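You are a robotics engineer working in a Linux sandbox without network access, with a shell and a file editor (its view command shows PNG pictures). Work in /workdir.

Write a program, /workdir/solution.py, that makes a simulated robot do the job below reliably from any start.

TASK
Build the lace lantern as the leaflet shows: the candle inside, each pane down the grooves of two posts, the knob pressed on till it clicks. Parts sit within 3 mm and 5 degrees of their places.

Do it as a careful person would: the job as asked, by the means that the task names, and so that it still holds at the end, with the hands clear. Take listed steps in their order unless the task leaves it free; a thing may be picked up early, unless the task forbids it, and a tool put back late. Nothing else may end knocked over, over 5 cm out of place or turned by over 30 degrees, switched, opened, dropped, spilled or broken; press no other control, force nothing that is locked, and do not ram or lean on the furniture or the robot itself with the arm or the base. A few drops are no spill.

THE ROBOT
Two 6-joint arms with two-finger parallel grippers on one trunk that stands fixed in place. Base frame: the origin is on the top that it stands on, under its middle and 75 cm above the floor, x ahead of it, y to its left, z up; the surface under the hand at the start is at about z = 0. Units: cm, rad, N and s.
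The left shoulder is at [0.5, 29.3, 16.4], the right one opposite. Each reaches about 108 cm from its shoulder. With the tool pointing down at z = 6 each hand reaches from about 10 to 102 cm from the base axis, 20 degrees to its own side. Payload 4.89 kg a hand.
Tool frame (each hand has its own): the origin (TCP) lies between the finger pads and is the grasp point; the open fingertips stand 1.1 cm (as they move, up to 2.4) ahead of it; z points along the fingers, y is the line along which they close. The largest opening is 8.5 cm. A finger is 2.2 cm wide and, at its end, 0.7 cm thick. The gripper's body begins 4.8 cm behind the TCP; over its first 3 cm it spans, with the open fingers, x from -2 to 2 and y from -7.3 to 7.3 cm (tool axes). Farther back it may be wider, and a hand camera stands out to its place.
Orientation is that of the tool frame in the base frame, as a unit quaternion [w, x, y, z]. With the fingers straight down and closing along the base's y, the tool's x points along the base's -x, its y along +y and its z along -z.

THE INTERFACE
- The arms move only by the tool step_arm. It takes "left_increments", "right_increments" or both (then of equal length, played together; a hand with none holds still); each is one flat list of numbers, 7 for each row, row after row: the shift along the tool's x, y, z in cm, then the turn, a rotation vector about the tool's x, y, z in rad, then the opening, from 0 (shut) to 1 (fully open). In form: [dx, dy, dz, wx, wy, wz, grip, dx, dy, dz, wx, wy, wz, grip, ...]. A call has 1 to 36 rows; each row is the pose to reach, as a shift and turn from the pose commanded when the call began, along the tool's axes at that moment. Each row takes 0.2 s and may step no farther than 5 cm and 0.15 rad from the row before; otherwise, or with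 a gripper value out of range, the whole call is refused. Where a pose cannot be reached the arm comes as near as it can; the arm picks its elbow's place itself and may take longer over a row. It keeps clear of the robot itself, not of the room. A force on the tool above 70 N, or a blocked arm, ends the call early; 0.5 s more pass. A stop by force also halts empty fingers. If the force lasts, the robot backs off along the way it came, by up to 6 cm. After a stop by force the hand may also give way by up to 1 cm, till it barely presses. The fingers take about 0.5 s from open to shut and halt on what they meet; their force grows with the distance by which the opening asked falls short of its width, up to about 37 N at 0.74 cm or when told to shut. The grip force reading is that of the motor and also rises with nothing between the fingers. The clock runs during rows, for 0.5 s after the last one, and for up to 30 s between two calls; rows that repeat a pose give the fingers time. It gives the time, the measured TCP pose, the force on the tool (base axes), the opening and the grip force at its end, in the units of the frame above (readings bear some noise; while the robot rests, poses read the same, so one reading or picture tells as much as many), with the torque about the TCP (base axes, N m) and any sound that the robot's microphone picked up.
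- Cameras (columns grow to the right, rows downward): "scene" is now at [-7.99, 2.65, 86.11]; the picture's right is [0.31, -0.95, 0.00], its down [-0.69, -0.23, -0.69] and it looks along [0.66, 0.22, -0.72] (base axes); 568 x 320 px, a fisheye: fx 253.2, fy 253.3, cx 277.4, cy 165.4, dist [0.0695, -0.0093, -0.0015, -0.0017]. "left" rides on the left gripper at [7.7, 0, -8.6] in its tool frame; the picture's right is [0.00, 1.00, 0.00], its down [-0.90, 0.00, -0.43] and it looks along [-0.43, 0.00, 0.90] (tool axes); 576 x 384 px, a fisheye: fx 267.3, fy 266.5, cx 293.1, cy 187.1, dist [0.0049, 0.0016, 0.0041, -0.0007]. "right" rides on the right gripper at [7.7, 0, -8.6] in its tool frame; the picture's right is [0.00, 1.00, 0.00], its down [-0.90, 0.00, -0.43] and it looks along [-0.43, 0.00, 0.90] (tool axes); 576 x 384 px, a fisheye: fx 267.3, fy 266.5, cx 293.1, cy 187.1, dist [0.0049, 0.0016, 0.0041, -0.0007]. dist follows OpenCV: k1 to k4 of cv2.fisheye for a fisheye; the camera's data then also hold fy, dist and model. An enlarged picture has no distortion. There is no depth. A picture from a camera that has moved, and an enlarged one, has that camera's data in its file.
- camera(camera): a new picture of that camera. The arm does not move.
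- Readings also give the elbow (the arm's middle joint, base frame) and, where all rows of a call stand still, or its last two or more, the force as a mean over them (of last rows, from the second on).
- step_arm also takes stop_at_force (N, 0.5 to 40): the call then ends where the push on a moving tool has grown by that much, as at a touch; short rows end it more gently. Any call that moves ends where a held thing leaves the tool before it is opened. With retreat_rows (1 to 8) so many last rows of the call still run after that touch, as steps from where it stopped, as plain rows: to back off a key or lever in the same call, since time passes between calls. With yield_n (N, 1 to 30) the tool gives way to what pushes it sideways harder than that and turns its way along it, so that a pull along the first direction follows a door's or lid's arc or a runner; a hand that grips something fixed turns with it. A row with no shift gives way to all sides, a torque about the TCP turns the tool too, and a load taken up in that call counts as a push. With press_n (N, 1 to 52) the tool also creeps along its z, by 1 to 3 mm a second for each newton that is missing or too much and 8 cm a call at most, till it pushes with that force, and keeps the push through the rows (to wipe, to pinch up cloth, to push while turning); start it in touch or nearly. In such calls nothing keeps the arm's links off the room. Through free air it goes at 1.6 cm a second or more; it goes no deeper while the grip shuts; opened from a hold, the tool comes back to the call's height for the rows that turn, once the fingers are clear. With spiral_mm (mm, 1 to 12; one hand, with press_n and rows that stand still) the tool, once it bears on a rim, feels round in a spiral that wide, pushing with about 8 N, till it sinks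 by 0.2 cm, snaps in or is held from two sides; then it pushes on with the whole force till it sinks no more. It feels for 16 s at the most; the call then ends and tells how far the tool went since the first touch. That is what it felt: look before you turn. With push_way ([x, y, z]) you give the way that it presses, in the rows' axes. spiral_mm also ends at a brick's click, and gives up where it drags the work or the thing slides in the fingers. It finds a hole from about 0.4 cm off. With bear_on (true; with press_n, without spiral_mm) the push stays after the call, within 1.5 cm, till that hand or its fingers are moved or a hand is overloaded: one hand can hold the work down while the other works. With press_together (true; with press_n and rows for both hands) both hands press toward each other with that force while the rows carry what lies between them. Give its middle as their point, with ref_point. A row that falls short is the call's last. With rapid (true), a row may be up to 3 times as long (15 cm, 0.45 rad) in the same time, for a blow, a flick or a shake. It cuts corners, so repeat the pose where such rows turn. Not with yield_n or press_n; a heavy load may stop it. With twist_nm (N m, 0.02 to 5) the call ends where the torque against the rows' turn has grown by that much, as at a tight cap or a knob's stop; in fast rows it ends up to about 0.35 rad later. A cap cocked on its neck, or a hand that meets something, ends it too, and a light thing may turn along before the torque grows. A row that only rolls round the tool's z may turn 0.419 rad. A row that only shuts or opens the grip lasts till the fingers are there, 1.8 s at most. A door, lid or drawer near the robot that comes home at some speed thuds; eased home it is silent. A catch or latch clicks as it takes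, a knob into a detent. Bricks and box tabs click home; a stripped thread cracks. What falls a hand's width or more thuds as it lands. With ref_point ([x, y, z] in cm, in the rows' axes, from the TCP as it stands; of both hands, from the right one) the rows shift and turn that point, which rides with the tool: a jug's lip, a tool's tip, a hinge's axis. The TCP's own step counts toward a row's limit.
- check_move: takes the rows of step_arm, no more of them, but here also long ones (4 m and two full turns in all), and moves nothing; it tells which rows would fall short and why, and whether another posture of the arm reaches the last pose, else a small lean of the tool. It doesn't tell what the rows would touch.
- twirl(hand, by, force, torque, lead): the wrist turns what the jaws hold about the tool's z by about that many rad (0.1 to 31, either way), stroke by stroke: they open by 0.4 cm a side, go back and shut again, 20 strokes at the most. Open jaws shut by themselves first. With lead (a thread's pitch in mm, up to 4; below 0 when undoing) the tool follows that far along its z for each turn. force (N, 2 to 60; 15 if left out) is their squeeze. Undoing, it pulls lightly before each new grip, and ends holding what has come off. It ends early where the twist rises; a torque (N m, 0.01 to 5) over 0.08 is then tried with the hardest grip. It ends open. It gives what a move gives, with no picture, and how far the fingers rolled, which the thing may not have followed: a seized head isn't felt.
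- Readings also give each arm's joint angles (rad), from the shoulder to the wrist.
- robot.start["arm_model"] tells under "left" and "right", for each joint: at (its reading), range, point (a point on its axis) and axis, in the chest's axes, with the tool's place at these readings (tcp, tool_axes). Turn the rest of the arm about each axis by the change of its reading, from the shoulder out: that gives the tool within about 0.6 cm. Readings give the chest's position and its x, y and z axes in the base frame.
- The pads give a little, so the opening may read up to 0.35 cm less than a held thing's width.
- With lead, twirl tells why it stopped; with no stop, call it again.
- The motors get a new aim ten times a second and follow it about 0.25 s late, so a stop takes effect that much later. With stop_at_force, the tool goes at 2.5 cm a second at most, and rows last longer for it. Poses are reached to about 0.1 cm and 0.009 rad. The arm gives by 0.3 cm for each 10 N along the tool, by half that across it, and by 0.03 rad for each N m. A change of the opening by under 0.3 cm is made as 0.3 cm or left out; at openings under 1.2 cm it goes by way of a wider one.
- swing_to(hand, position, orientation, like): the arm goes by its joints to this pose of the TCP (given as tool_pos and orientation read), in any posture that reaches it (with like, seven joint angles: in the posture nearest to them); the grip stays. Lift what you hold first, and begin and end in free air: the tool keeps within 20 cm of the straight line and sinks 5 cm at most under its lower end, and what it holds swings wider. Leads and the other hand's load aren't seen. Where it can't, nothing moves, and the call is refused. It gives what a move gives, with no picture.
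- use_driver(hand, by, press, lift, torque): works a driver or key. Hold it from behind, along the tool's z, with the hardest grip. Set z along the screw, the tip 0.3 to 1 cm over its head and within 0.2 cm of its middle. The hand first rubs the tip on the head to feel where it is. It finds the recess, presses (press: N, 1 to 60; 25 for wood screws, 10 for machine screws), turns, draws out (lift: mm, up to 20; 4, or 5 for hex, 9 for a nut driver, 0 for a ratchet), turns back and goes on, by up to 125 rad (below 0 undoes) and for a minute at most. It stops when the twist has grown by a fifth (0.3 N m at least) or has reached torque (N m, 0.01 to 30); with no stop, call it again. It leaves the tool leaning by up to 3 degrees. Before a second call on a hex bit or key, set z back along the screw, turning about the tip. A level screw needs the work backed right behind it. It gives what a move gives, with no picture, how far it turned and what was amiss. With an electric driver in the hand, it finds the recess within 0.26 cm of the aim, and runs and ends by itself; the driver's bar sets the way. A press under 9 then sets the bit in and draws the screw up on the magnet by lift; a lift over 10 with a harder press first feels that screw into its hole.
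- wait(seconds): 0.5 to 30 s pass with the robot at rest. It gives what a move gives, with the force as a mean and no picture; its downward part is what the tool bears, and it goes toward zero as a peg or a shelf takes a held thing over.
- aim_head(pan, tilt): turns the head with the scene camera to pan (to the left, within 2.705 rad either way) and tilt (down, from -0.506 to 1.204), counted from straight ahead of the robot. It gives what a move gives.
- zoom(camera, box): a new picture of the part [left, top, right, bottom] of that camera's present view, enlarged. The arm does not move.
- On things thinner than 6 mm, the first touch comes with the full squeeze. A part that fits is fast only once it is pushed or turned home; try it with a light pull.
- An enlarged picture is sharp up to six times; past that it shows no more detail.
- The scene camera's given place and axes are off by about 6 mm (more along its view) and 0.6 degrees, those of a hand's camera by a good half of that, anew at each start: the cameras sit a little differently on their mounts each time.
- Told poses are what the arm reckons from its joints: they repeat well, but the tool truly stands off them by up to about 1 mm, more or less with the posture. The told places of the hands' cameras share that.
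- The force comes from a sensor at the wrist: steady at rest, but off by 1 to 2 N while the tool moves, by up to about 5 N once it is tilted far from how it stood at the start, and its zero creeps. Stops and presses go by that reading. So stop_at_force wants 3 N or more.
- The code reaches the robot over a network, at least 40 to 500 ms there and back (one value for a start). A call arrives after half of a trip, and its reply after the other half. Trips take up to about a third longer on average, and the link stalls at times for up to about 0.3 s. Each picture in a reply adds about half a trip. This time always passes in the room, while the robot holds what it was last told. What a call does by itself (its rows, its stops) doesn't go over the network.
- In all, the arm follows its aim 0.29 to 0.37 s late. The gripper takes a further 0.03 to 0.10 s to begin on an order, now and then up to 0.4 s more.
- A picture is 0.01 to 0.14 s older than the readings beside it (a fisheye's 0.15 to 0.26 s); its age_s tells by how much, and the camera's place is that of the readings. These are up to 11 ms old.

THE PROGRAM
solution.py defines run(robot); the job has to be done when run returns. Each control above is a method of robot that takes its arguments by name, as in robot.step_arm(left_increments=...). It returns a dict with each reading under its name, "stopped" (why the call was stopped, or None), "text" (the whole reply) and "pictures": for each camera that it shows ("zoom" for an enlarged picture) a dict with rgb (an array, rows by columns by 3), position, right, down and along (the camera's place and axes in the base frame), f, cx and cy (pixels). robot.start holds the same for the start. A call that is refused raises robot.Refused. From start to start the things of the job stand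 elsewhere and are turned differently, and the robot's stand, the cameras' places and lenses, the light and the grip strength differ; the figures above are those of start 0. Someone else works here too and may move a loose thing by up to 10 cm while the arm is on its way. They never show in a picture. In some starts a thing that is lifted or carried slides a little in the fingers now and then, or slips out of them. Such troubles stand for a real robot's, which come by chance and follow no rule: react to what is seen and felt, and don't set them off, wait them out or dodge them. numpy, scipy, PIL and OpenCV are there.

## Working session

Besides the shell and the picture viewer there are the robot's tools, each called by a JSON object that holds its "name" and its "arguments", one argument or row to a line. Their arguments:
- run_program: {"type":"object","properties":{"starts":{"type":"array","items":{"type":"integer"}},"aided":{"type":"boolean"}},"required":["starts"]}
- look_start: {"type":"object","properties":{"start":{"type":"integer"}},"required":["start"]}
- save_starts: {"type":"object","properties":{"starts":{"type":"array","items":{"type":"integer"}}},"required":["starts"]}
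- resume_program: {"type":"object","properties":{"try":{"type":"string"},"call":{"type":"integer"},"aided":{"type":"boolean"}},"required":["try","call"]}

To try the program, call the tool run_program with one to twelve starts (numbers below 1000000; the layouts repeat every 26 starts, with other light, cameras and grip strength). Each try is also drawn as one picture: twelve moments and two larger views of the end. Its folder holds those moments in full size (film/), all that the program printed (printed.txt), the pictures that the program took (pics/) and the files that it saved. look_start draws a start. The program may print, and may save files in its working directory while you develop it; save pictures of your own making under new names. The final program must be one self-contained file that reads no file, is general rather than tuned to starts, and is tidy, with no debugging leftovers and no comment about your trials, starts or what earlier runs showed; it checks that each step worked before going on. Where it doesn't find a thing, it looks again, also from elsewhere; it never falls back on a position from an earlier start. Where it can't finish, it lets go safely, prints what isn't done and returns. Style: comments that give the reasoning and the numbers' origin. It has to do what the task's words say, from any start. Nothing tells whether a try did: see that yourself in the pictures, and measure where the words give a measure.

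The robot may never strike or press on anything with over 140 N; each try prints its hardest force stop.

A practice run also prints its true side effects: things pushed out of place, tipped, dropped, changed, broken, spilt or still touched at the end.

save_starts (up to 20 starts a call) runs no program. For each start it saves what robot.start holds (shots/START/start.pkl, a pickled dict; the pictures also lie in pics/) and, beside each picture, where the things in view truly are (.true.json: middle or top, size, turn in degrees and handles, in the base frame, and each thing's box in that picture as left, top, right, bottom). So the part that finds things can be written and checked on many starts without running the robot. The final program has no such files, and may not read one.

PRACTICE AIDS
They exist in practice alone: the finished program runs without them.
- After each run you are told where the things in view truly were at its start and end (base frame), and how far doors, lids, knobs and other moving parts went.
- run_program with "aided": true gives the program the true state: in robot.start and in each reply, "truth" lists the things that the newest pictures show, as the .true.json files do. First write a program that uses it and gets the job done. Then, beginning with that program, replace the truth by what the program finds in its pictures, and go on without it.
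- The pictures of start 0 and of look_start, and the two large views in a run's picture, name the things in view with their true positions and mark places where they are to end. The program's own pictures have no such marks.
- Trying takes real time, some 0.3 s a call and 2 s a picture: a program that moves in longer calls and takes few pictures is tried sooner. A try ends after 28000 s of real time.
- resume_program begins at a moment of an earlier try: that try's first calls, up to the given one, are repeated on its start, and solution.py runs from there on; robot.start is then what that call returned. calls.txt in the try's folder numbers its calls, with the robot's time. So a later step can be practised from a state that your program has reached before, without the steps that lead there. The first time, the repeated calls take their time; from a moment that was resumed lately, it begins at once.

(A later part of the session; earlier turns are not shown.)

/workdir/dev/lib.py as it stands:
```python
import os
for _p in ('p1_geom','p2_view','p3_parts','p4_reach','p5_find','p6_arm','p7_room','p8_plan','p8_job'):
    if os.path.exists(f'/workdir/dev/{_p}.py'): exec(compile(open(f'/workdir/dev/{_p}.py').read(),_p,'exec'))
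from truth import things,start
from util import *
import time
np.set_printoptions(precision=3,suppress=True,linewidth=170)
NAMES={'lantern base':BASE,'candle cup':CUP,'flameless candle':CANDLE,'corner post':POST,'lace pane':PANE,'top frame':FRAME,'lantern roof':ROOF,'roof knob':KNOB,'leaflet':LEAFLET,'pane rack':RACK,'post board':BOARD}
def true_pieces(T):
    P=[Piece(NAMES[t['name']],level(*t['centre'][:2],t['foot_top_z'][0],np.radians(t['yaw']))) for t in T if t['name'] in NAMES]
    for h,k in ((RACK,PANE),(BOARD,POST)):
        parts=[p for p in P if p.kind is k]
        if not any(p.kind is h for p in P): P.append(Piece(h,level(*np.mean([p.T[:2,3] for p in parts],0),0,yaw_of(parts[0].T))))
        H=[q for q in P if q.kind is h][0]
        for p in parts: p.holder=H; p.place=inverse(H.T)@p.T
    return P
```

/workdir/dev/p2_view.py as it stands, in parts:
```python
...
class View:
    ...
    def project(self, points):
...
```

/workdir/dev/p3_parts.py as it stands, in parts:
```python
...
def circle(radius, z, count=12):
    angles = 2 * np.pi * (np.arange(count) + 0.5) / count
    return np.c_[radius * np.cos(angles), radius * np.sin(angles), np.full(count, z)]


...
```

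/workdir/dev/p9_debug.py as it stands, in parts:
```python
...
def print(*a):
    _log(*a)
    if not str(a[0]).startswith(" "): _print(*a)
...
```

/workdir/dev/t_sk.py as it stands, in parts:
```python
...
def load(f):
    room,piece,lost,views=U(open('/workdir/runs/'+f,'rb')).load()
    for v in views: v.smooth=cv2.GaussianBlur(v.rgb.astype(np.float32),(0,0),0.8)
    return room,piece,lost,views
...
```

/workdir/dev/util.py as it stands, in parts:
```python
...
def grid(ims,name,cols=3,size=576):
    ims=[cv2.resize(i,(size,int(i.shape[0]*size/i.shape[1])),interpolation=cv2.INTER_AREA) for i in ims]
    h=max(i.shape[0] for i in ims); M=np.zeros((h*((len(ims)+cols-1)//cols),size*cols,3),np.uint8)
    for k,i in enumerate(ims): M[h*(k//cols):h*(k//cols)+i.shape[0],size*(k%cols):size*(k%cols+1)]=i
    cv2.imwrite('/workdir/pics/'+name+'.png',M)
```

```bash
cd /workdir/dev; cat p8_job.py; cat p9_debug.py
```

```text
# --------------------------------------------------------------------------
# The job
# --------------------------------------------------------------------------

# Where a part lands on the rim of its seat, the next tries are this far aside: a socket takes it from 0.15 cm off.
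NUDGES = [(0, 0), (0, 0), (0.13, 0.13), (-0.13, -0.13), (0.13, -0.13), (-0.13, 0.13),
          (0.3, 0), (-0.3, 0), (0, 0.3), (0, -0.3)]


class Job:
    def __init__(self, robot):
        self.room = Room(robot)
        self.planner = Planner(self.room)

    # ---- looking closely

    def inspect(self, arm, group, reach):
        """Measures a thing at rest, or one stored part, with a hand's camera. If it has gone, finds it anew."""
        room, piece = self.room, group[0]
        view = arm.camera.enlarge(points_of(group), reach + 0.5)
        tumbled = not piece.holder and not piece.stands()
        if piece.holder:
            fit = locate_stored(piece, view, room.others(group))
        elif tumbled:
            fit = locate_tumbled(piece, [view], room.others(group), 0.12)
        else:
            fit = locate_standing(group, view, reach, room.others(group))
            room.lay_flat(group)
        # On bare wood, or on other things, outlines fit by 0.3 at the most.
        if fit < 0.4:
            if tumbled:
                piece.astray = True
            else:
                room.refind(room.group(piece), arm.camera)
            raise Trouble(f"the {piece.kind.name} isn't where it was")
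        return view

    def face(self, post, view):
        """Turns a post's pose by the quarters that bring its grooves where the picture shows them."""
        first, fits = post.T, []
        for T in turns(4):
            post.T = first @ T
            fit = locate([post], view, post.T, (0.1, 0.1, 0, 0, 0, 0), self.room.others([post]), (0, 0, 0, 0, 0, 0.03))
            fits.append((fit, post.T, post.place @ T if post.holder else None))
        _, post.T, post.place = best_of(fits)

    def sight(self, plan, reach):
        """Measures the part in the hand and its holder in one picture, so that the camera's errors cancel."""
        room, arm, piece, holder = self.room, plan.arm, plan.piece, plan.seat.holder
        group = room.group(holder) if holder else []
        view = arm.camera.enlarge(points_of(group + [piece]), 1.5)
        if locate_held(piece, view, arm.T @ raised(arm.grasp.reach), group) < 0.3:
            piece.T = arm.T @ arm.hold
            raise Trouble(f"the {piece.kind.name} doesn't show in the hand")
        # Nothing pushes a part up into the hand, so a fit that says so has caught on other edges.
        if piece.middle()[2] > Piece(piece.kind, arm.T @ arm.first_hold).middle()[2] + 0.8:
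            piece.T = arm.T @ arm.hold
        arm.hold = inverse(arm.T) @ piece.T
        # Sunk in the fingers, it only leaves the hand higher up; turned or moved aside, it needs a new plan.
        aside = (inverse(arm.hold) - arm.grasp.T)[:2, 3]
        if np.linalg.norm(aside) > 1 or np.linalg.norm(turn_of(arm.hold @ arm.grasp.T)) > 0.15:
            raise Trouble(f"the {piece.kind.name} has turned in the fingers")
        shown = exposure(group, view, screens_of(room.others(group))) if holder else 0
        if shown > 0.6:
            before = holder.T
            fit = follow_up(group, view, holder.T, [(reach, reach, 0, 0, 0, reach / 20)], room.others(group),
                            (0.1, 0.1, 0, 0, 0, 0.005))
            # The lantern fits by 0.46 or more where it is, and by up to 0.38 along two of its edges alone.
            if fit < 0.42:
                move_together(group, before @ inverse(holder.T))
                # Just over the seat, the part and its shadow cover too much for a poor fit to mean anything.
                if shown > 0.9 and reach > 0.5:
                    room.refind(group, arm.camera)
                    raise Trouble(f"the {holder.kind.name} isn't where it was")

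    def outlook(self, plan):
        """A tool pose over the seat, or some way aside where the load would hide the holder from the camera."""
        room, arm = self.room, plan.arm
        T = self.over(plan, plan.seat.hover + ABOVE)
        for aside in (0, 3, -5, 6, -9) if plan.seat.holder else ():
            candidate = shifted(T, aside * unit(T[:3, 0] * (1, 1, 0)))
            lens = arm.camera.lens(candidate)
            lens.screens = Piece(plan.piece.kind, candidate @ arm.hold).solids()
            if exposure(room.group(plan.seat.holder), lens, []) > 0.9 and (
                    not aside or room.clearance(arm).rating([candidate])[1] is not None):
                return candidate
        return T

    def confirm(self, arm, piece, least):
        """Whether a part shows, with a fit over `least`, within 3 mm and 5 degrees of where it is entered."""
        room, group = self.room, self.room.group(piece)
        view = arm.camera.enlarge(points_of(group), 1.0)
        if piece.holder:
            follow_up(group, view, group[0].T, [(0.4, 0.4, 0, 0, 0, 0.02)], room.others(group), (0.2, 0.2, 0, 0, 0, 0.01))
        meant, play = piece.T, (0.15, 0.15, 0.15, 0.03, 0.03, 0.05 if piece.kind.period else 0)
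        fit = follow_up([piece], view, pose(piece.middle()), [(0.2, 0.2, 0, 0, 0, 0)], room.others([piece]), play)
        there, piece.T = piece.lies_at(meant), meant
        print(f"   confirm {piece.kind.name} fit {fit:.2f} {there} col {coloured([piece], view, room.others([piece])):.2f}")
        # From straight above, the rim of the cup's empty seat has much the same outline as the cup.
        return fit > least and there and (piece.kind is not CUP or coloured([piece], view, room.others([piece])) > 0.2)

    # ---- handling

    @staticmethod
    def over(plan, height, aside=(0, 0)):
        """The tool pose that holds the part so high over its seat."""
        return shifted(plan.seat.pose(), (*aside, height)) @ inverse(plan.arm.hold)

    def fetch(self, plan, replan):
        """Takes up a part. `replan` chooses the grasp again once the part has been seen from near by."""
        room, arm, step = self.room, plan.arm, plan.step
        room.make_way(arm.partner, plan.path)
        arm.opening = step.opening
        room.travel(arm, plan.piece.T @ plan.grasp.T @ raised(-plan.grasp.back - FAR))
        group = room.group(plan.piece)
        view = self.inspect(arm, group, 3.0 if group[0].kind is RACK else 2.0)
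        for post in (piece for piece in group if piece.kind is POST):
            self.face(post, view)
        plan = replan()
        if plan is None:
            raise Trouble(f"the {step.kind.name} needs another plan")
        piece, grasp = plan.piece, plan.grasp
        room.make_way(arm.partner, plan.path)
        room.travel(arm, piece.T @ grasp.T @ raised(-grasp.back))
        self.inspect(arm, [piece], 0.6)

        T = piece.T @ grasp.T
        arm.go(T @ raised(1 - grasp.back))
        if arm.feel(T, 8, 0.5):
            arm.go(T @ raised(-grasp.back))
            raise Trouble(f"the fingers met something on their way to the {step.kind.name}")
        arm.grip(0.0)
        # The pads give by up to 0.35 cm.
        if not step.width - min(0.45, 0.7 * step.width) < arm.width < step.width + 0.3:
            arm.grip(step.opening)
            arm.go(T @ raised(-grasp.back))
            raise Trouble(f"the fingers missed the {step.kind.name}")
        arm.load, arm.grasp, arm.held_width = piece, copy.copy(grasp), arm.width
        arm.hold = arm.first_hold = inverse(grasp.T)
        way = piece.T[:3, 2] if piece.holder else UP
        piece.holder = None
        arm.go(shifted(arm.aim, step.rise * way), 0.8)
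        return plan

    def lower(self, plan, aside, strict):
        """Feels a part down into its seat. Returns whether it has come to a stop in its guide;
        if `strict`, that also has to be at the expected height."""
        arm, piece, hover = plan.arm, plan.piece, plan.seat.hover

        def proud():
            return piece.T[2, 3] - plan.seat.pose()[2, 3]

        arm.go(self.over(plan, hover - 0.3, aside), 0.5)
        # A long way down the grooves may go faster between its entry and its end.
        stages = [(hover - 2.5, 6, 0.2), (2.0, 8, 0.45)] if hover > 5 else []
        for height, force, pace in stages + [(-0.8, 6, 0.2)]:
            if arm.feel(self.over(plan, height, aside), force, pace):
                break
        else:
            arm.go(self.over(plan, hover, aside), 0.5)
            raise Trouble(f"nothing bears the {piece.kind.name} where it should stand")
        print(f"   touched {piece.kind.name} proud {proud():.2f} aside {aside} force {arm.force}")
        if not plan.seat.holder:
            return True
        if proud() > min(plan.step.entered, hover - 1.2):
            return False
        if piece.kind is KNOB:
            # Push fits want up to 30 N, and at that the arm gives by 0.9 cm.
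            arm.heard = ""
            arm.feel(self.over(plan, -1.3, aside), 32, 0.08)
            return "snap" in arm.heard or "click" in arm.heard
        if proud() > 0.2:
            arm.feel(self.over(plan, -0.5, aside), 8, 0.15)
            print(f"   pushed proud {proud():.2f} force {arm.force}")
        return not strict or proud() < 0.25

    def release(self, arm):
        step, arm.load = STEP_OF[arm.load.kind], None
        arm.grip(step.opening)
        arm.go(arm.aim @ raised(-arm.grasp.back - 1), 1.2)

    def deliver(self, plan):
        """Brings the part in the hand to its seat and lets it go there."""
        room, arm, piece, seat = self.room, plan.arm, plan.piece, plan.seat
        room.make_way(arm.partner, plan.path)
        room.travel(arm, self.outlook(plan))
        self.sight(plan, 1.0)
        if arm.feel(self.over(plan, seat.hover), 10, 0.5):
            arm.go(shifted(arm.aim, 2 * UP))
            raise Trouble(f"the {piece.kind.name} met something above its seat")
        arm.go(self.over(plan, seat.hover))
        for attempt, aside in enumerate(NUDGES):
            self.sight(plan, 0.3)
            # A part that stops a little high may have sunk in the fingers on its way, which the next look shows.
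            # If it does so again, its height is measured wrongly, and the look after letting go has to tell.
            if self.lower(plan, aside, strict=attempt == 0):
                break
            arm.go(self.over(plan, seat.hover, aside), 0.5)
        else:
            raise Trouble(f"the {piece.kind.name} doesn't go home")
        self.release(arm)
        piece.T, piece.holder, piece.place = seat.pose(), seat.holder, seat.place
        # The knob's click has told more than a picture could.
        if not (piece.kind is KNOB and seat.holder or self.confirm(arm, piece, 0.35)):
            piece.astray = True
            raise Trouble(f"the {piece.kind.name} doesn't show in its place")

    def carry_out(self, plan, replan):
        self.planner.last_arm = plan.arm
        try:
            plan = plan if plan.arm.load else self.fetch(plan, replan)
            self.deliver(plan)
        except Trouble:
            self.planner.failed.append(plan)
            raise
        self.planner.failed = []

    # ---- the whole

    def free_to_act(self):
        """The arm that still holds a part, or else both."""
        return [arm for arm in self.room.arms if arm.load] or self.room.arms

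    def relay(self, piece):
        """Moves a part to where a building arm can take it."""
        plan = self.planner.relay(piece, self.free_to_act())
        if plan is None:
            # A fallen part may have been measured wrongly, so it is looked at afresh.
            piece.astray = not (piece.holder or piece.stands() or any(arm.load for arm in self.room.arms))
            raise Trouble(f"no arm can bring the {piece.kind.name} to the lantern")
        self.carry_out(plan, lambda: self.planner.relay(piece, [plan.arm]))

    def next_step(self):
        return next((step for step in STEPS if self.planner.loose(step)), None)

    def build_on(self):
        """Does the leaflet's next step for one part."""
        step, arms = self.next_step(), self.free_to_act()
        if step is None:
            return
        plan = self.planner.to_lantern(step, arms)
        if plan is None:
            self.relay(arms[0].load or self.room.chance.choice(self.planner.loose(step)))
        else:
            self.carry_out(plan, lambda: self.planner.to_lantern(step, [plan.arm]))

    def in_seat(self, arm, piece):
        """Whether a lost part shows in the free seat nearest to where it was last seen; if so, it is entered there."""
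        lost, holders = piece.T, [p for p in self.room.pieces if p.kind is BASE or p.kind.holds[0] is piece.kind]
        seats = [seat for holder in holders for seat in self.planner.free_seats(STEP_OF[piece.kind], holder)]
        seat = min(seats, key=lambda seat: np.linalg.norm((seat.pose() - lost)[:2]))
        # Only a knob that has clicked is fast, so that one is always put on again.
        if piece.kind is not KNOB and np.linalg.norm((seat.pose() - lost)[:2, 3]) < 4:
            piece.seat(seat.holder, seat.place)
            # Empty seats fit by up to 0.35, and here no touch has told that the part is home.
            if self.confirm(arm, piece, 0.45):
                return True
        piece.T, piece.holder = lost, None
        return False

    def recover(self, piece):
        """Finds a part that has left the fingers or doesn't show where it was put. It may lie in a seat all the same."""
        room = self.room
        arm = min(room.arms, key=lambda arm: np.linalg.norm(arm.T[:3, 3] - piece.middle()))
        if not arm.load:
            self.raise_hand(arm)
            arm.grip(STEP_OF[piece.kind].opening)
        piece.holder = None
        if not self.in_seat(arm, piece):
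            arm = room.seek(piece, arm.camera).arm
            if piece.stands():
                room.lay_flat([piece])
            self.in_seat(arm, piece)
        piece.astray = False

    def persist(self, action):
        """Repeats an action till it goes through, each time first finding whatever is missing or astray."""
        for _ in range(8):
            try:
                self.room.search()
                for piece in [piece for piece in self.room.pieces if piece.astray]:
                    self.recover(piece)
                return action()
            except Trouble as trouble:
                reason = str(trouble)
                print(f"Trying again: {reason}.")
        raise Stuck(reason)

    def prepare(self):
        """An arm whose shoulder would sweep through the lantern doesn't build. It hands over what the
        other can't reach, and stands aside while it still can."""
        room, planner = self.room, self.planner
        middle = self.persist(lambda: room.all(BASE)[0].T[:2, 3])
        planner.builders = [arm for arm in room.arms
                            if np.linalg.norm(middle - arm.linkage.root[:2]) > SHOULDER_SWEEP + 10.5]
        plans, awkward = planner.rehearse()
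        for piece in awkward:
            with contextlib.suppress(Stuck):        # seen from near by, it may yet prove to be within reach
                self.persist(lambda: self.planner.relay(piece, self.free_to_act()) and self.relay(piece))
        path = np.vstack([plan.path for plan in (planner.rehearse()[0] if awkward else plans)])
        for arm in room.arms:
            if arm not in planner.builders:
                self.persist(lambda: room.make_way(arm, path, planner.finished_lantern()))

    def build(self):
        # Thirteen parts, and some to spare for relays.
        for _ in range(25):
            if self.next_step() is None:
                return
            self.persist(self.build_on)
        raise Stuck("the parts don't stay in their places")

    def let_go(self, arm):
        """Puts down what a hand still holds: in its store or on bare table, or else right below."""
        with contextlib.suppress(Trouble):
            plan = self.planner.relay(arm.load, [arm], onward=False)
            if plan:
                self.deliver(plan)
        if arm.load:
            with contextlib.suppress(Trouble):
                arm.feel(shifted(arm.aim, -(arm.load.points()[:, 2].min() + 0.5) * UP), 4, 0.3)
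                self.release(arm)

    def raise_hand(self, arm):
        """Takes a hand well clear of what is under it."""
        for away in (12 * UP, 7 * UP, -7 * arm.T[:3, 2]):
            rows = arm.linkage.retreat(arm.q, shifted(arm.aim, away))
            if rows is not None and self.room.clearance(arm).passes(rows):
                with contextlib.suppress(Trouble):
                    return arm.follow([rows])

    def undone(self):
        return [step.kind.name for step in STEPS
                if sum(piece.built_in() and not piece.astray for piece in self.room.all(step.kind)) <
                (4 if step.kind in (POST, PANE) else 1)]

    def run(self):
        try:
            self.room.survey()
            self.prepare()
            self.build()
        except (Stuck, Trouble) as reason:
            for arm in self.room.arms:
                if arm.load:
                    self.let_go(arm)
            print(f"Stopped: {reason}.")
        if self.planner.last_arm:
            self.raise_hand(self.planner.last_arm)
        undone = self.undone()
        print(f"Not built in: {', '.join(undone)}." if undone else "The lantern is built, and the knob has clicked.")


def run(robot):
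    Job(robot).run()


# ---- DEBUG
import time as _time, traceback as _tb, pickle as _pk
np.set_printoptions(precision=2, suppress=True, linewidth=170)
_S = {"n": 0, "clock": 0, "t0": _time.time(), "calls": 0, "pics": 0}
def _fmt(T): return f"[{T[0,3]:.2f} {T[1,3]:.2f} {T[2,3]:.2f} yaw {np.degrees(yaw_of(T)):.1f} tilt {np.degrees(min(tilt_of(T),np.pi-tilt_of(T))):.1f}]"
_print = print
def _log(*a):
    with open("log.txt", "a") as f: _print(f"{_S['clock']:6.1f} c{_S['calls']}", *a, file=f)
def print(*a):
    _log(*a)
    if not str(a[0]).startswith(" "): _print(*a)
_S["depth"] = 0
def _spy_fit(name):
    inner = globals()[name]
    def outer(pieces, view, *a, **k):
        group = pieces if isinstance(pieces, list) else [pieces]
        before, mid = group[0].T, group[0].middle(); _S["depth"] += 1
        try: fit = inner(pieces, view, *a, **k)
        finally: _S["depth"] -= 1
        if _S["depth"]: return fit
        if name == "locate" and a[1][0] == 0.1: _S.setdefault("faces", []).append(round(float(fit), 2))
        if name == "locate" and a[1][0] == 0.1:
            if len(_S["faces"]) == 4: _log("  faces", _S.pop("faces"))
            return fit
        others = a[{"locate": 2, "follow_up": 2, "locate_standing": 1, "locate_stored": 0, "locate_held": 1}[name]]
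        _S["n"] += 1; frame = a[0] if name in ("locate", "follow_up", "locate_held") else before
        d = (group[0].middle() - mid) @ frame[:3, :3]; t = turn_of(group[0].T @ inverse(before)) @ frame[:3, :3]
        col = coloured(group, view, [p for p in others if p not in group]) if group[0].kind.colour and view.table is not None else 0
        _log(f"  {name[-6:]}#{_S['n']} p{_S['pics']} {group[0].kind.name}x{len(group)} fit {fit:.2f} col {col:.2f} d {d} {(1000*t).round()} -> {_fmt(group[0].T)}")
        im = view.rgb[:, :, ::-1].copy()
        for m, p in zip(matches_of(group, view, 3, screens_of(others)), group):
            for u, w in zip(m.pixels, m.misfit(p.T, 1.5)[1]):
                cv2.circle(im, (int(u[0] * 8), int(u[1] * 8)), 10, (0, 255, 0) if w > 0.3 else (0, 0, 255), -1, cv2.LINE_AA, 3)
        cv2.imwrite(f"L{_S['n']:03d}.jpg", im)
        return fit
    globals()[name] = outer
for _n in ("locate", "follow_up", "locate_standing", "locate_stored", "locate_held"): _spy_fit(_n)
def _wrap(cls, name, show):
    inner = getattr(cls, name)
    def outer(self, *a, **k):
        _log(name, show(self, *a, **k))
        return inner(self, *a, **k)
    setattr(cls, name, outer)
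_wrap(Job, "fetch", lambda s, p, r: f"{p.step.kind.name} {p.arm.name} {_fmt(p.piece.T @ p.grasp.T)}")
_wrap(Job, "deliver", lambda s, p: f"{p.step.kind.name} {p.arm.name} to {p.seat.holder and p.seat.holder.kind.name} width {p.arm.width} {_fmt(p.seat.pose() @ p.grasp.T)}")
_wrap(Room, "scan", lambda s, c: f"{c.name} missing {[g[0].kind.name for g in s.missing]}")
_cal = Camera.calibrate
def _c(self):
    _cal(self); _log("mount", self.name, self.mount[:3, 3], 1000 * turn_of(self.mount), f"trust {self.trust:.2f}")
Camera.calibrate = _c
class _Spy:
    def __init__(self, robot): self._r = robot; self.start = robot.start; self.Refused = robot.Refused
    def __getattr__(self, name):
        f = getattr(self._r, name)
        def g(**k):
            r = f(**k); _S["calls"] += 1; _S["clock"] = r.get("clock", _S["clock"]); _S["pics"] += len(r.get("pictures") or {})
            if r.get("stopped") and "as much as was asked" not in r["stopped"]: _log("  STOP", r["stopped"])
            if name == "check_move" and "fall short" in r["text"]: _log("  CHECK", r["text"][:300])
            extra = {a: b for a, b in r.items() if a == "heard" or "out of reach" in a}
            if extra: _log("  EXTRA", extra)
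            return r
        return g
class _P(_pk.Pickler):
    def persistent_id(self, o):
        if isinstance(o, _Spy): return ("robot",)
        if isinstance(o, Kind): return ("kind", o.name)
        if isinstance(o, Step): return ("step", o.kind.name)
        if isinstance(o, type) and globals().get(o.__name__) is o and o.__module__ == Job.__module__: return ("cls", o.__name__)
        if isinstance(o, np.ndarray) and o.ndim == 3 and o.shape[2] == 3 and o.size > 1e5: return ("img",)
class _U(_pk.Unpickler):
    def persistent_load(self, p):
        if p[0] == "kind": return next(k for k in globals().values() if isinstance(k, Kind) and k.name == p[1])
        if p[0] == "step": return next(k for k in STEPS if k.kind.name == p[1])
        return self.robot if p[0] == "robot" else None if p[0] == "img" else globals()[p[1]]
_build_on = Job.build_on
def _pl(self):
    with open(f"state_{_S['calls']}.pkl", "wb") as f: _P(f).dump(self)
    _log(f"STATE {self.next_step() and self.next_step().kind.name}")
    return _build_on(self)
Job.build_on = _pl
_run = run
def run(robot):
    try:
        if robot.start["clock"] > 0:
            name, call = open("/workdir/dev/resume.txt").read().split()
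            u = _U(open(f"/workdir/runs/{name}/state_{call}.pkl", "rb")); u.robot = _Spy(robot); _S["calls"] = int(call)
            job = u.load()
            Room.survey = Job.prepare = lambda self: None
            Job.__init__ = lambda self, robot: self.__dict__.update(job.__dict__)
        _run(_Spy(robot))
    except Exception: print(_tb.format_exc())
    print("END real", round(_time.time() - _S["t0"]), "cpu", round(_time.process_time()), "pics", _S["pics"])
# ---- forced drops (practice only)
import os as _os
if _os.path.exists("/workdir/dev/drop.txt"):
    _kinds = open("/workdir/dev/drop.txt").read().split()
    _deliver = Job.deliver; _done = set()
    def _dropping(self, plan):
        name, arm, room = plan.piece.kind.name, plan.arm, self.room
        if name in _kinds and name not in _done and plan.seat.holder:
            _done.add(name); rng = np.random.default_rng(int(abs(arm.T[0, 3] * 1000))); u = rng.random()
            room.make_way(arm.partner, plan.path)
            if u < 0.5:
                legs = room.route(arm, arm.linkage.joints(self.outlook(plan))[0], True)
                rows = np.vstack(legs); k = int(len(rows) * rng.uniform(0.1, 0.9)) + 1; arm.follow([rows[:k + 1]]); T = arm.linkage.chain(rows[min(k + 2, len(rows) - 1)])[0][0]
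            else:
                room.travel(arm, self.outlook(plan)); T = self.over(plan, plan.seat.hover + rng.uniform(0, 2), rng.normal(0, 0.5, 2)); arm.go(T)
            _log(f"DROP {name} u {u:.2f} at {_fmt(plan.piece.T)}")
            arm.load = None; arm.opening = plan.step.opening; arm.play(arm.line(T, 2) + [T] * 3); arm.grip(0.0); plan.piece.astray = True
            raise Trouble(f"the {name} was dropped")
        return _deliver(self, plan)
    Job.deliver = _dropping
_seek = Room.seek
class _PV(_P):
    def persistent_id(self, o):
        if isinstance(o, np.ndarray) and o.dtype == np.uint8: return None
        return _P.persistent_id(self, o)
def _sk(self, piece, camera):
    global locate_tumbled, unexplained
    inner, last, un, every, lost = locate_tumbled, [], unexplained, [], piece.T
    def spy(p, views, *a): last[:] = views; return inner(p, views, *a)
    def spy2(view, *a): every.append(copy.copy(view)); return un(view, *a)
    locate_tumbled, unexplained = spy, spy2
    try: c = _seek(self, piece, camera); _log(f"SOUGHT {piece.kind.name} {_fmt(piece.T)} true tilt {np.degrees(tilt_of(piece.T)):.0f} middle {piece.middle()} looks {len(every)}"); return c
    finally:
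        locate_tumbled, unexplained = inner, un
        with open(f"seek_{_S['calls']}.pkl", "wb") as f: _PV(f).dump((self, piece, lost, every))
        for view in last:
            _S["n"] += 1; im = view.rgb[:, :, ::-1].copy(); (m,) = matches_of([piece], view, 3, screens_of(self.others([piece])))
            for u, w in zip(m.pixels, m.misfit(piece.T, 1.5)[1]): cv2.circle(im, (int(u[0] * 8), int(u[1] * 8)), 10, (0, 255, 0) if w > 0.3 else (0, 0, 255), -1, cv2.LINE_AA, 3)
            cv2.imwrite(f"L{_S['n']:03d}.jpg", im); _log(f"  sought#{_S['n']}")
Room.seek = _sk
```

```bash
cd /workdir/dev; mkdir -p old6; cp p*.py old6/; grep -n "seek\|slipped\|Trying\|SOUGHT" ../runs/033_start95/log.txt | cut -c1-200 | head -30; cat t_sk.py; cat st.py; cat rp.py; cat t_hp.py; cat t_plan.py
```

```text
208: 449.8 c286 Trying again: the roof isn't where it was.
229: 507.3 c322    slipped, width 0.0
230: 507.3 c322 Trying again: the knob left the fingers.
231: 508.8 c325    seek knob close 1 fit 0.00 [26.33 -36.16 0.25 yaw 9.3 tilt 28.7] False
232: 512.4 c329    seek knob close 1 fit 0.00 [10.66 54.05 0.54 yaw -2.9 tilt 57.3] False
233: 517.6 c333    seek knob close 2 fit 0.30 [11.79 54.71 2.23 yaw 62.9 tilt 62.5] [10.95 52.71 0.07 yaw 131.9 tilt 14.4]
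234: 526.5 c337    seek knob close 3 fit 0.29 [8.10 56.20 2.04 yaw -73.4 tilt 65.2] [10.65 53.75 0.43 yaw -64.7 tilt 22.8]
235: 534.1 c341    seek knob close 4 fit 0.29 [11.30 53.05 1.01 yaw -167.1 tilt 79.2] [9.95 54.24 0.38 yaw -56.4 tilt 22.0]
236: 541.8 c345    seek knob close 1 fit 0.00 [7.53 54.67 0.84 yaw -2.1 tilt 75.2] False
237: 546.2 c349    seek knob close 2 fit 0.24 [10.76 55.00 0.45 yaw 84.9 tilt 32.4] [10.27 56.74 3.16 yaw -121.5 tilt 40.9]
238: 555.0 c353    seek knob close 3 fit 0.24 [11.53 51.04 2.13 yaw -179.7 tilt 69.6] [10.76 52.85 0.16 yaw -137.9 tilt 19.0]
239: 561.2 c357    seek knob close 4 fit 0.31 [11.23 54.47 0.31 yaw 97.3 tilt 32.7] [11.92 53.44 -0.21 yaw -48.8 tilt 20.9]
240: 569.5 c361    seek knob close 1 fit 0.00 [10.41 55.18 0.58 yaw -84.2 tilt 60.8] False
241: 574.1 c365    seek knob close 2 fit 0.29 [7.76 52.46 0.81 yaw 24.5 tilt 70.0] [8.42 54.90 0.07 yaw -159.2 tilt 17.5]
242: 582.5 c369    seek knob close 3 fit 0.32 [7.63 54.10 0.75 yaw 153.2 tilt 70.9] [8.76 55.04 0.44 yaw 94.0 tilt 28.1]
243: 589.8 c373    seek knob close 4 fit 0.31 [11.01 54.56 0.44 yaw -1.2 tilt 47.6] [8.40 51.55 -0.12 yaw 164.1 tilt 29.3]
244: 597.2 c377    seek knob close 1 fit 0.00 [10.51 53.13 0.40 yaw -25.4 tilt 41.3] False
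exec(open('/workdir/dev/rp.py').read())
import sys
def load(f):
    room,piece,lost,views=U(open('/workdir/runs/'+f,'rb')).load()
    for v in views: v.smooth=cv2.GaussianBlur(v.rgb.astype(np.float32),(0,0),0.8)
    return room,piece,lost,views
if __name__=='__main__':
  ims=[]
  for f in sys.argv[1:]:
    room,piece,lost,views=load(f); kind=piece.kind; others=room.others([piece])
    close=[v for v in views if v.fisheye is None][-2:]
    looks=[(v,unexplained(v,kind,others,room.area)) for v in close]
    H=tumbled_hunches(kind,looks,relief(others),piece.middle()[:2],room.area,np.random.default_rng(0))
    for name,test in (('up',lambda T:tilt_of(T)<0.8),('rest',lambda T:tilt_of(T)>=0.8),('all',lambda T:True)):
        G=[Piece(kind,T) for T in H if test(T)]
        if not G: continue
        t=time.time(); fit,T=likeliest(G,close,others,np.random.default_rng(0)); g=Piece(kind,T); print(f,name,len(G),f'{fit:.2f}',fmt(T),g.middle(),f'{time.time()-t:.1f}s')
    ims+=[draw(v,[g],others) for v in close]
  grid(ims,'m1',4,400)
from lib import *
import pickle
class U(pickle.Unpickler):
    def persistent_load(self,p):
        if p[0]=='kind': return next(k for k in globals().values() if isinstance(k,Kind) and k.name==p[1])
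        if p[0]=='step': return next(k for k in STEPS if k.kind.name==p[1])
        return None if p[0] in('robot','img') else globals()[p[1]]
def state(run,call): return U(open(f'/workdir/runs/{run}/state_{call}.pkl','rb')).load()
exec(open('/workdir/dev/st.py').read())
import glob,re
def pics(run): return sorted(glob.glob(f'/workdir/runs/{run}/pics/*.png'),key=lambda f:int(f.split('/')[-1].split('_')[0]))[3:]
def replay(J,run,p,name,width=None):
    arm=[a for a in J.room.arms if a.name==name][0]; pic=loadpic(pics(run)[p-1])
    arm.T=View(pic).told@inverse(arm.camera.in_tool); q=arm.linkage.joints(arm.T)
    if q is not None: arm.q=q[0]
    if width: arm.width=width
    return arm,arm.camera.dress(pic)
def draw(view,group,others):
    im=view.rgb[:,:,::-1].copy()
    for m,p in zip(matches_of(group,view,3,screens_of(others)),group):
        for u,w in zip(m.pixels,m.misfit(p.T,1.5)[1]): cv2.circle(im,(int(u[0]*8),int(u[1]*8)),10,(0,255,0) if w>0.3 else (255,0,0),-1,cv2.LINE_AA,3)
    return im
def fmt(T): return f"[{T[0,3]:.2f} {T[1,3]:.2f} {T[2,3]:.2f} yaw {np.degrees(yaw_of(T)):.1f} tilt {np.degrees(tilt_of(T)):.1f}]"
def pane_looks(run):
    """(state call, arm, picture of the rack look, picture of the close look)"""
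    out=[];st=None
    for l in open(f'/workdir/runs/{run}/log.txt'):
        m=re.search(r' c(\d+) STATE',l)
        if m: st=int(m[1]); first=None
        m=re.search(r'fetch pane (\w+)',l)
        if m: name=m[1]
        m=re.search(r'anding#\d+ p(\d+) pane rack',l)
        if m and st: first=int(m[1])
        m=re.search(r'stored#\d+ p(\d+) panex1 fit ([\d.]+).*-> \[(\S+) (\S+)',l)
        if m and st and first: out.append((st,name,first,int(m[1]),float(m[2]),np.array([float(m[3]),float(m[4])])))
    return out
exec(open('/workdir/dev/rp.py').read())
import sys
# replay held-pane looks: each from the nominal hold; compare with the height told by the touch

rows=[]
for f in sorted(sum((glob.glob(f'/workdir/runs/{p}*/log.txt') for p in sys.argv[1:]),[])):
    run=f.split('/')[-2]; looks=[]; st=None
    for l in open(f):
        m=re.search(r' c(\d+) STATE',l)
        if m: st=int(m[1])
        m=re.search(r'deliver pane (\w+) to base.*tilt (\S+)\]',l)
        if m: name,looks,rise,lean=m[1],[],0,float(m[2])
        m=re.search(r'e_held#\d+ p(\d+) panex1 .* d \[\s*(\S+)\s+(\S+)\s+(\S+?)\s*\]',l)
        if m: looks.append(int(m[1])); rise-=float(m[4])
        m=re.search(r'touched pane proud (\S+)',l)
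        if m and len(looks)==2 and lean<1:
            J=state(run,st); g=STEP_OF[PANE].upright[0]; true=rise-float(m[1]); out=[]
            for _ in (0,):
                for p in looks:
                    arm,v=replay(J,run,p,name,0.27); pane=Piece(PANE,arm.T@inverse(g.T)); z=pane.T.copy()
                    fit=locate_held(pane,v,arm.T@raised(g.reach),[]); d=(inverse(z)@pane.T); out+=[d[2,3]-true,d[0,3],fit]
            rows.append(out)
            if max(abs(out[3]),abs(out[0]))>0.25 or abs(true)>0.3: print(run,st,f'true {true:.2f}',np.round(out,2),flush=True)
rows=np.array(rows); print(len(rows),'mean',rows.mean(0).round(2),'\nstd',rows.std(0).round(2))
exec(open('/workdir/dev/lib.py').read())
import sys
class Fake:
    def __init__(s,n): s.start=start(n)
def setup(s):
    J=Job(Fake(s)); R=J.room; R.pieces=true_pieces(things(s)); R.missing=[]
    if not R.all(CANDLE): R.pieces.append(Piece(CANDLE,level(12,28,0)))
    v=R.head.wide; free=uncovered(v,R.pieces)
    R.wood+=sample((2*v.colour('wood')-1).astype(np.float32)*free,v.project(TABLE))*(TABLE[...,0]>0); R.corner=table_corner(R.wood)
    return J,R
if __name__=='__main__':
  for s in (list(map(int,sys.argv[1:])) or range(26)):
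    t=time.time(); J,R=setup(s); b=R.all(BASE)[0]
    P=J.planner
    P.builders=[a for a in R.arms if np.linalg.norm((b.T[:3,3]-a.linkage.root)[:2])>32.3]
    plans,awk=P.rehearse()
    out=f'{s} '+''.join(a.name[0] for a in P.builders)+' '+' '.join(p.step.kind.name[:2]+p.arm.name[0].upper()+(f'{np.pi-tilt_of(p.grasp.T):.2f}' if tilt_of(p.grasp.T)<3.1 else '') for p in plans)
    for pc in awk:
        p=P.relay(pc,R.arms)
        out+=f' | {pc.kind.name} {pc.T[:2,3]} -> '+(f'{p.arm.name} {p.seat.place[:2,3]} lean {np.pi-tilt_of(p.grasp.T):.2f}' if p else 'NONE')
        if p: p.piece.T=p.seat.pose()
    print(out,f'{time.time()-t:.0f}s',flush=True)
```

```bash
cd /workdir/dev; cat > t_tmp.py <<'E'
exec(open('/workdir/dev/t_sk.py').read().split("if __name__")[0])
room,piece,lost,views=load('033_start95/seek_377.pkl')
ims=[]
for v in views[:4]:
    im=v.rgb[:,:,::-1].copy(); u=v.project(np.array([26.3,-36.2,1.6])); cv2.circle(im,(int(u[0]),int(u[1])),14,(0,0,255),1); ims.append(im); print(v.eye,u)
grid(ims,'m1',2,560)
E
python3 t_tmp.py
```

```text
[ 37.062 -26.493  20.999] [284.86  173.032]
[ 37.062 -26.493  20.999] [258.979 263.767]
[30.09  24.28  60.316] [164.207  94.57 ]
[30.09  24.28  60.316] [-276.152  554.264]
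```

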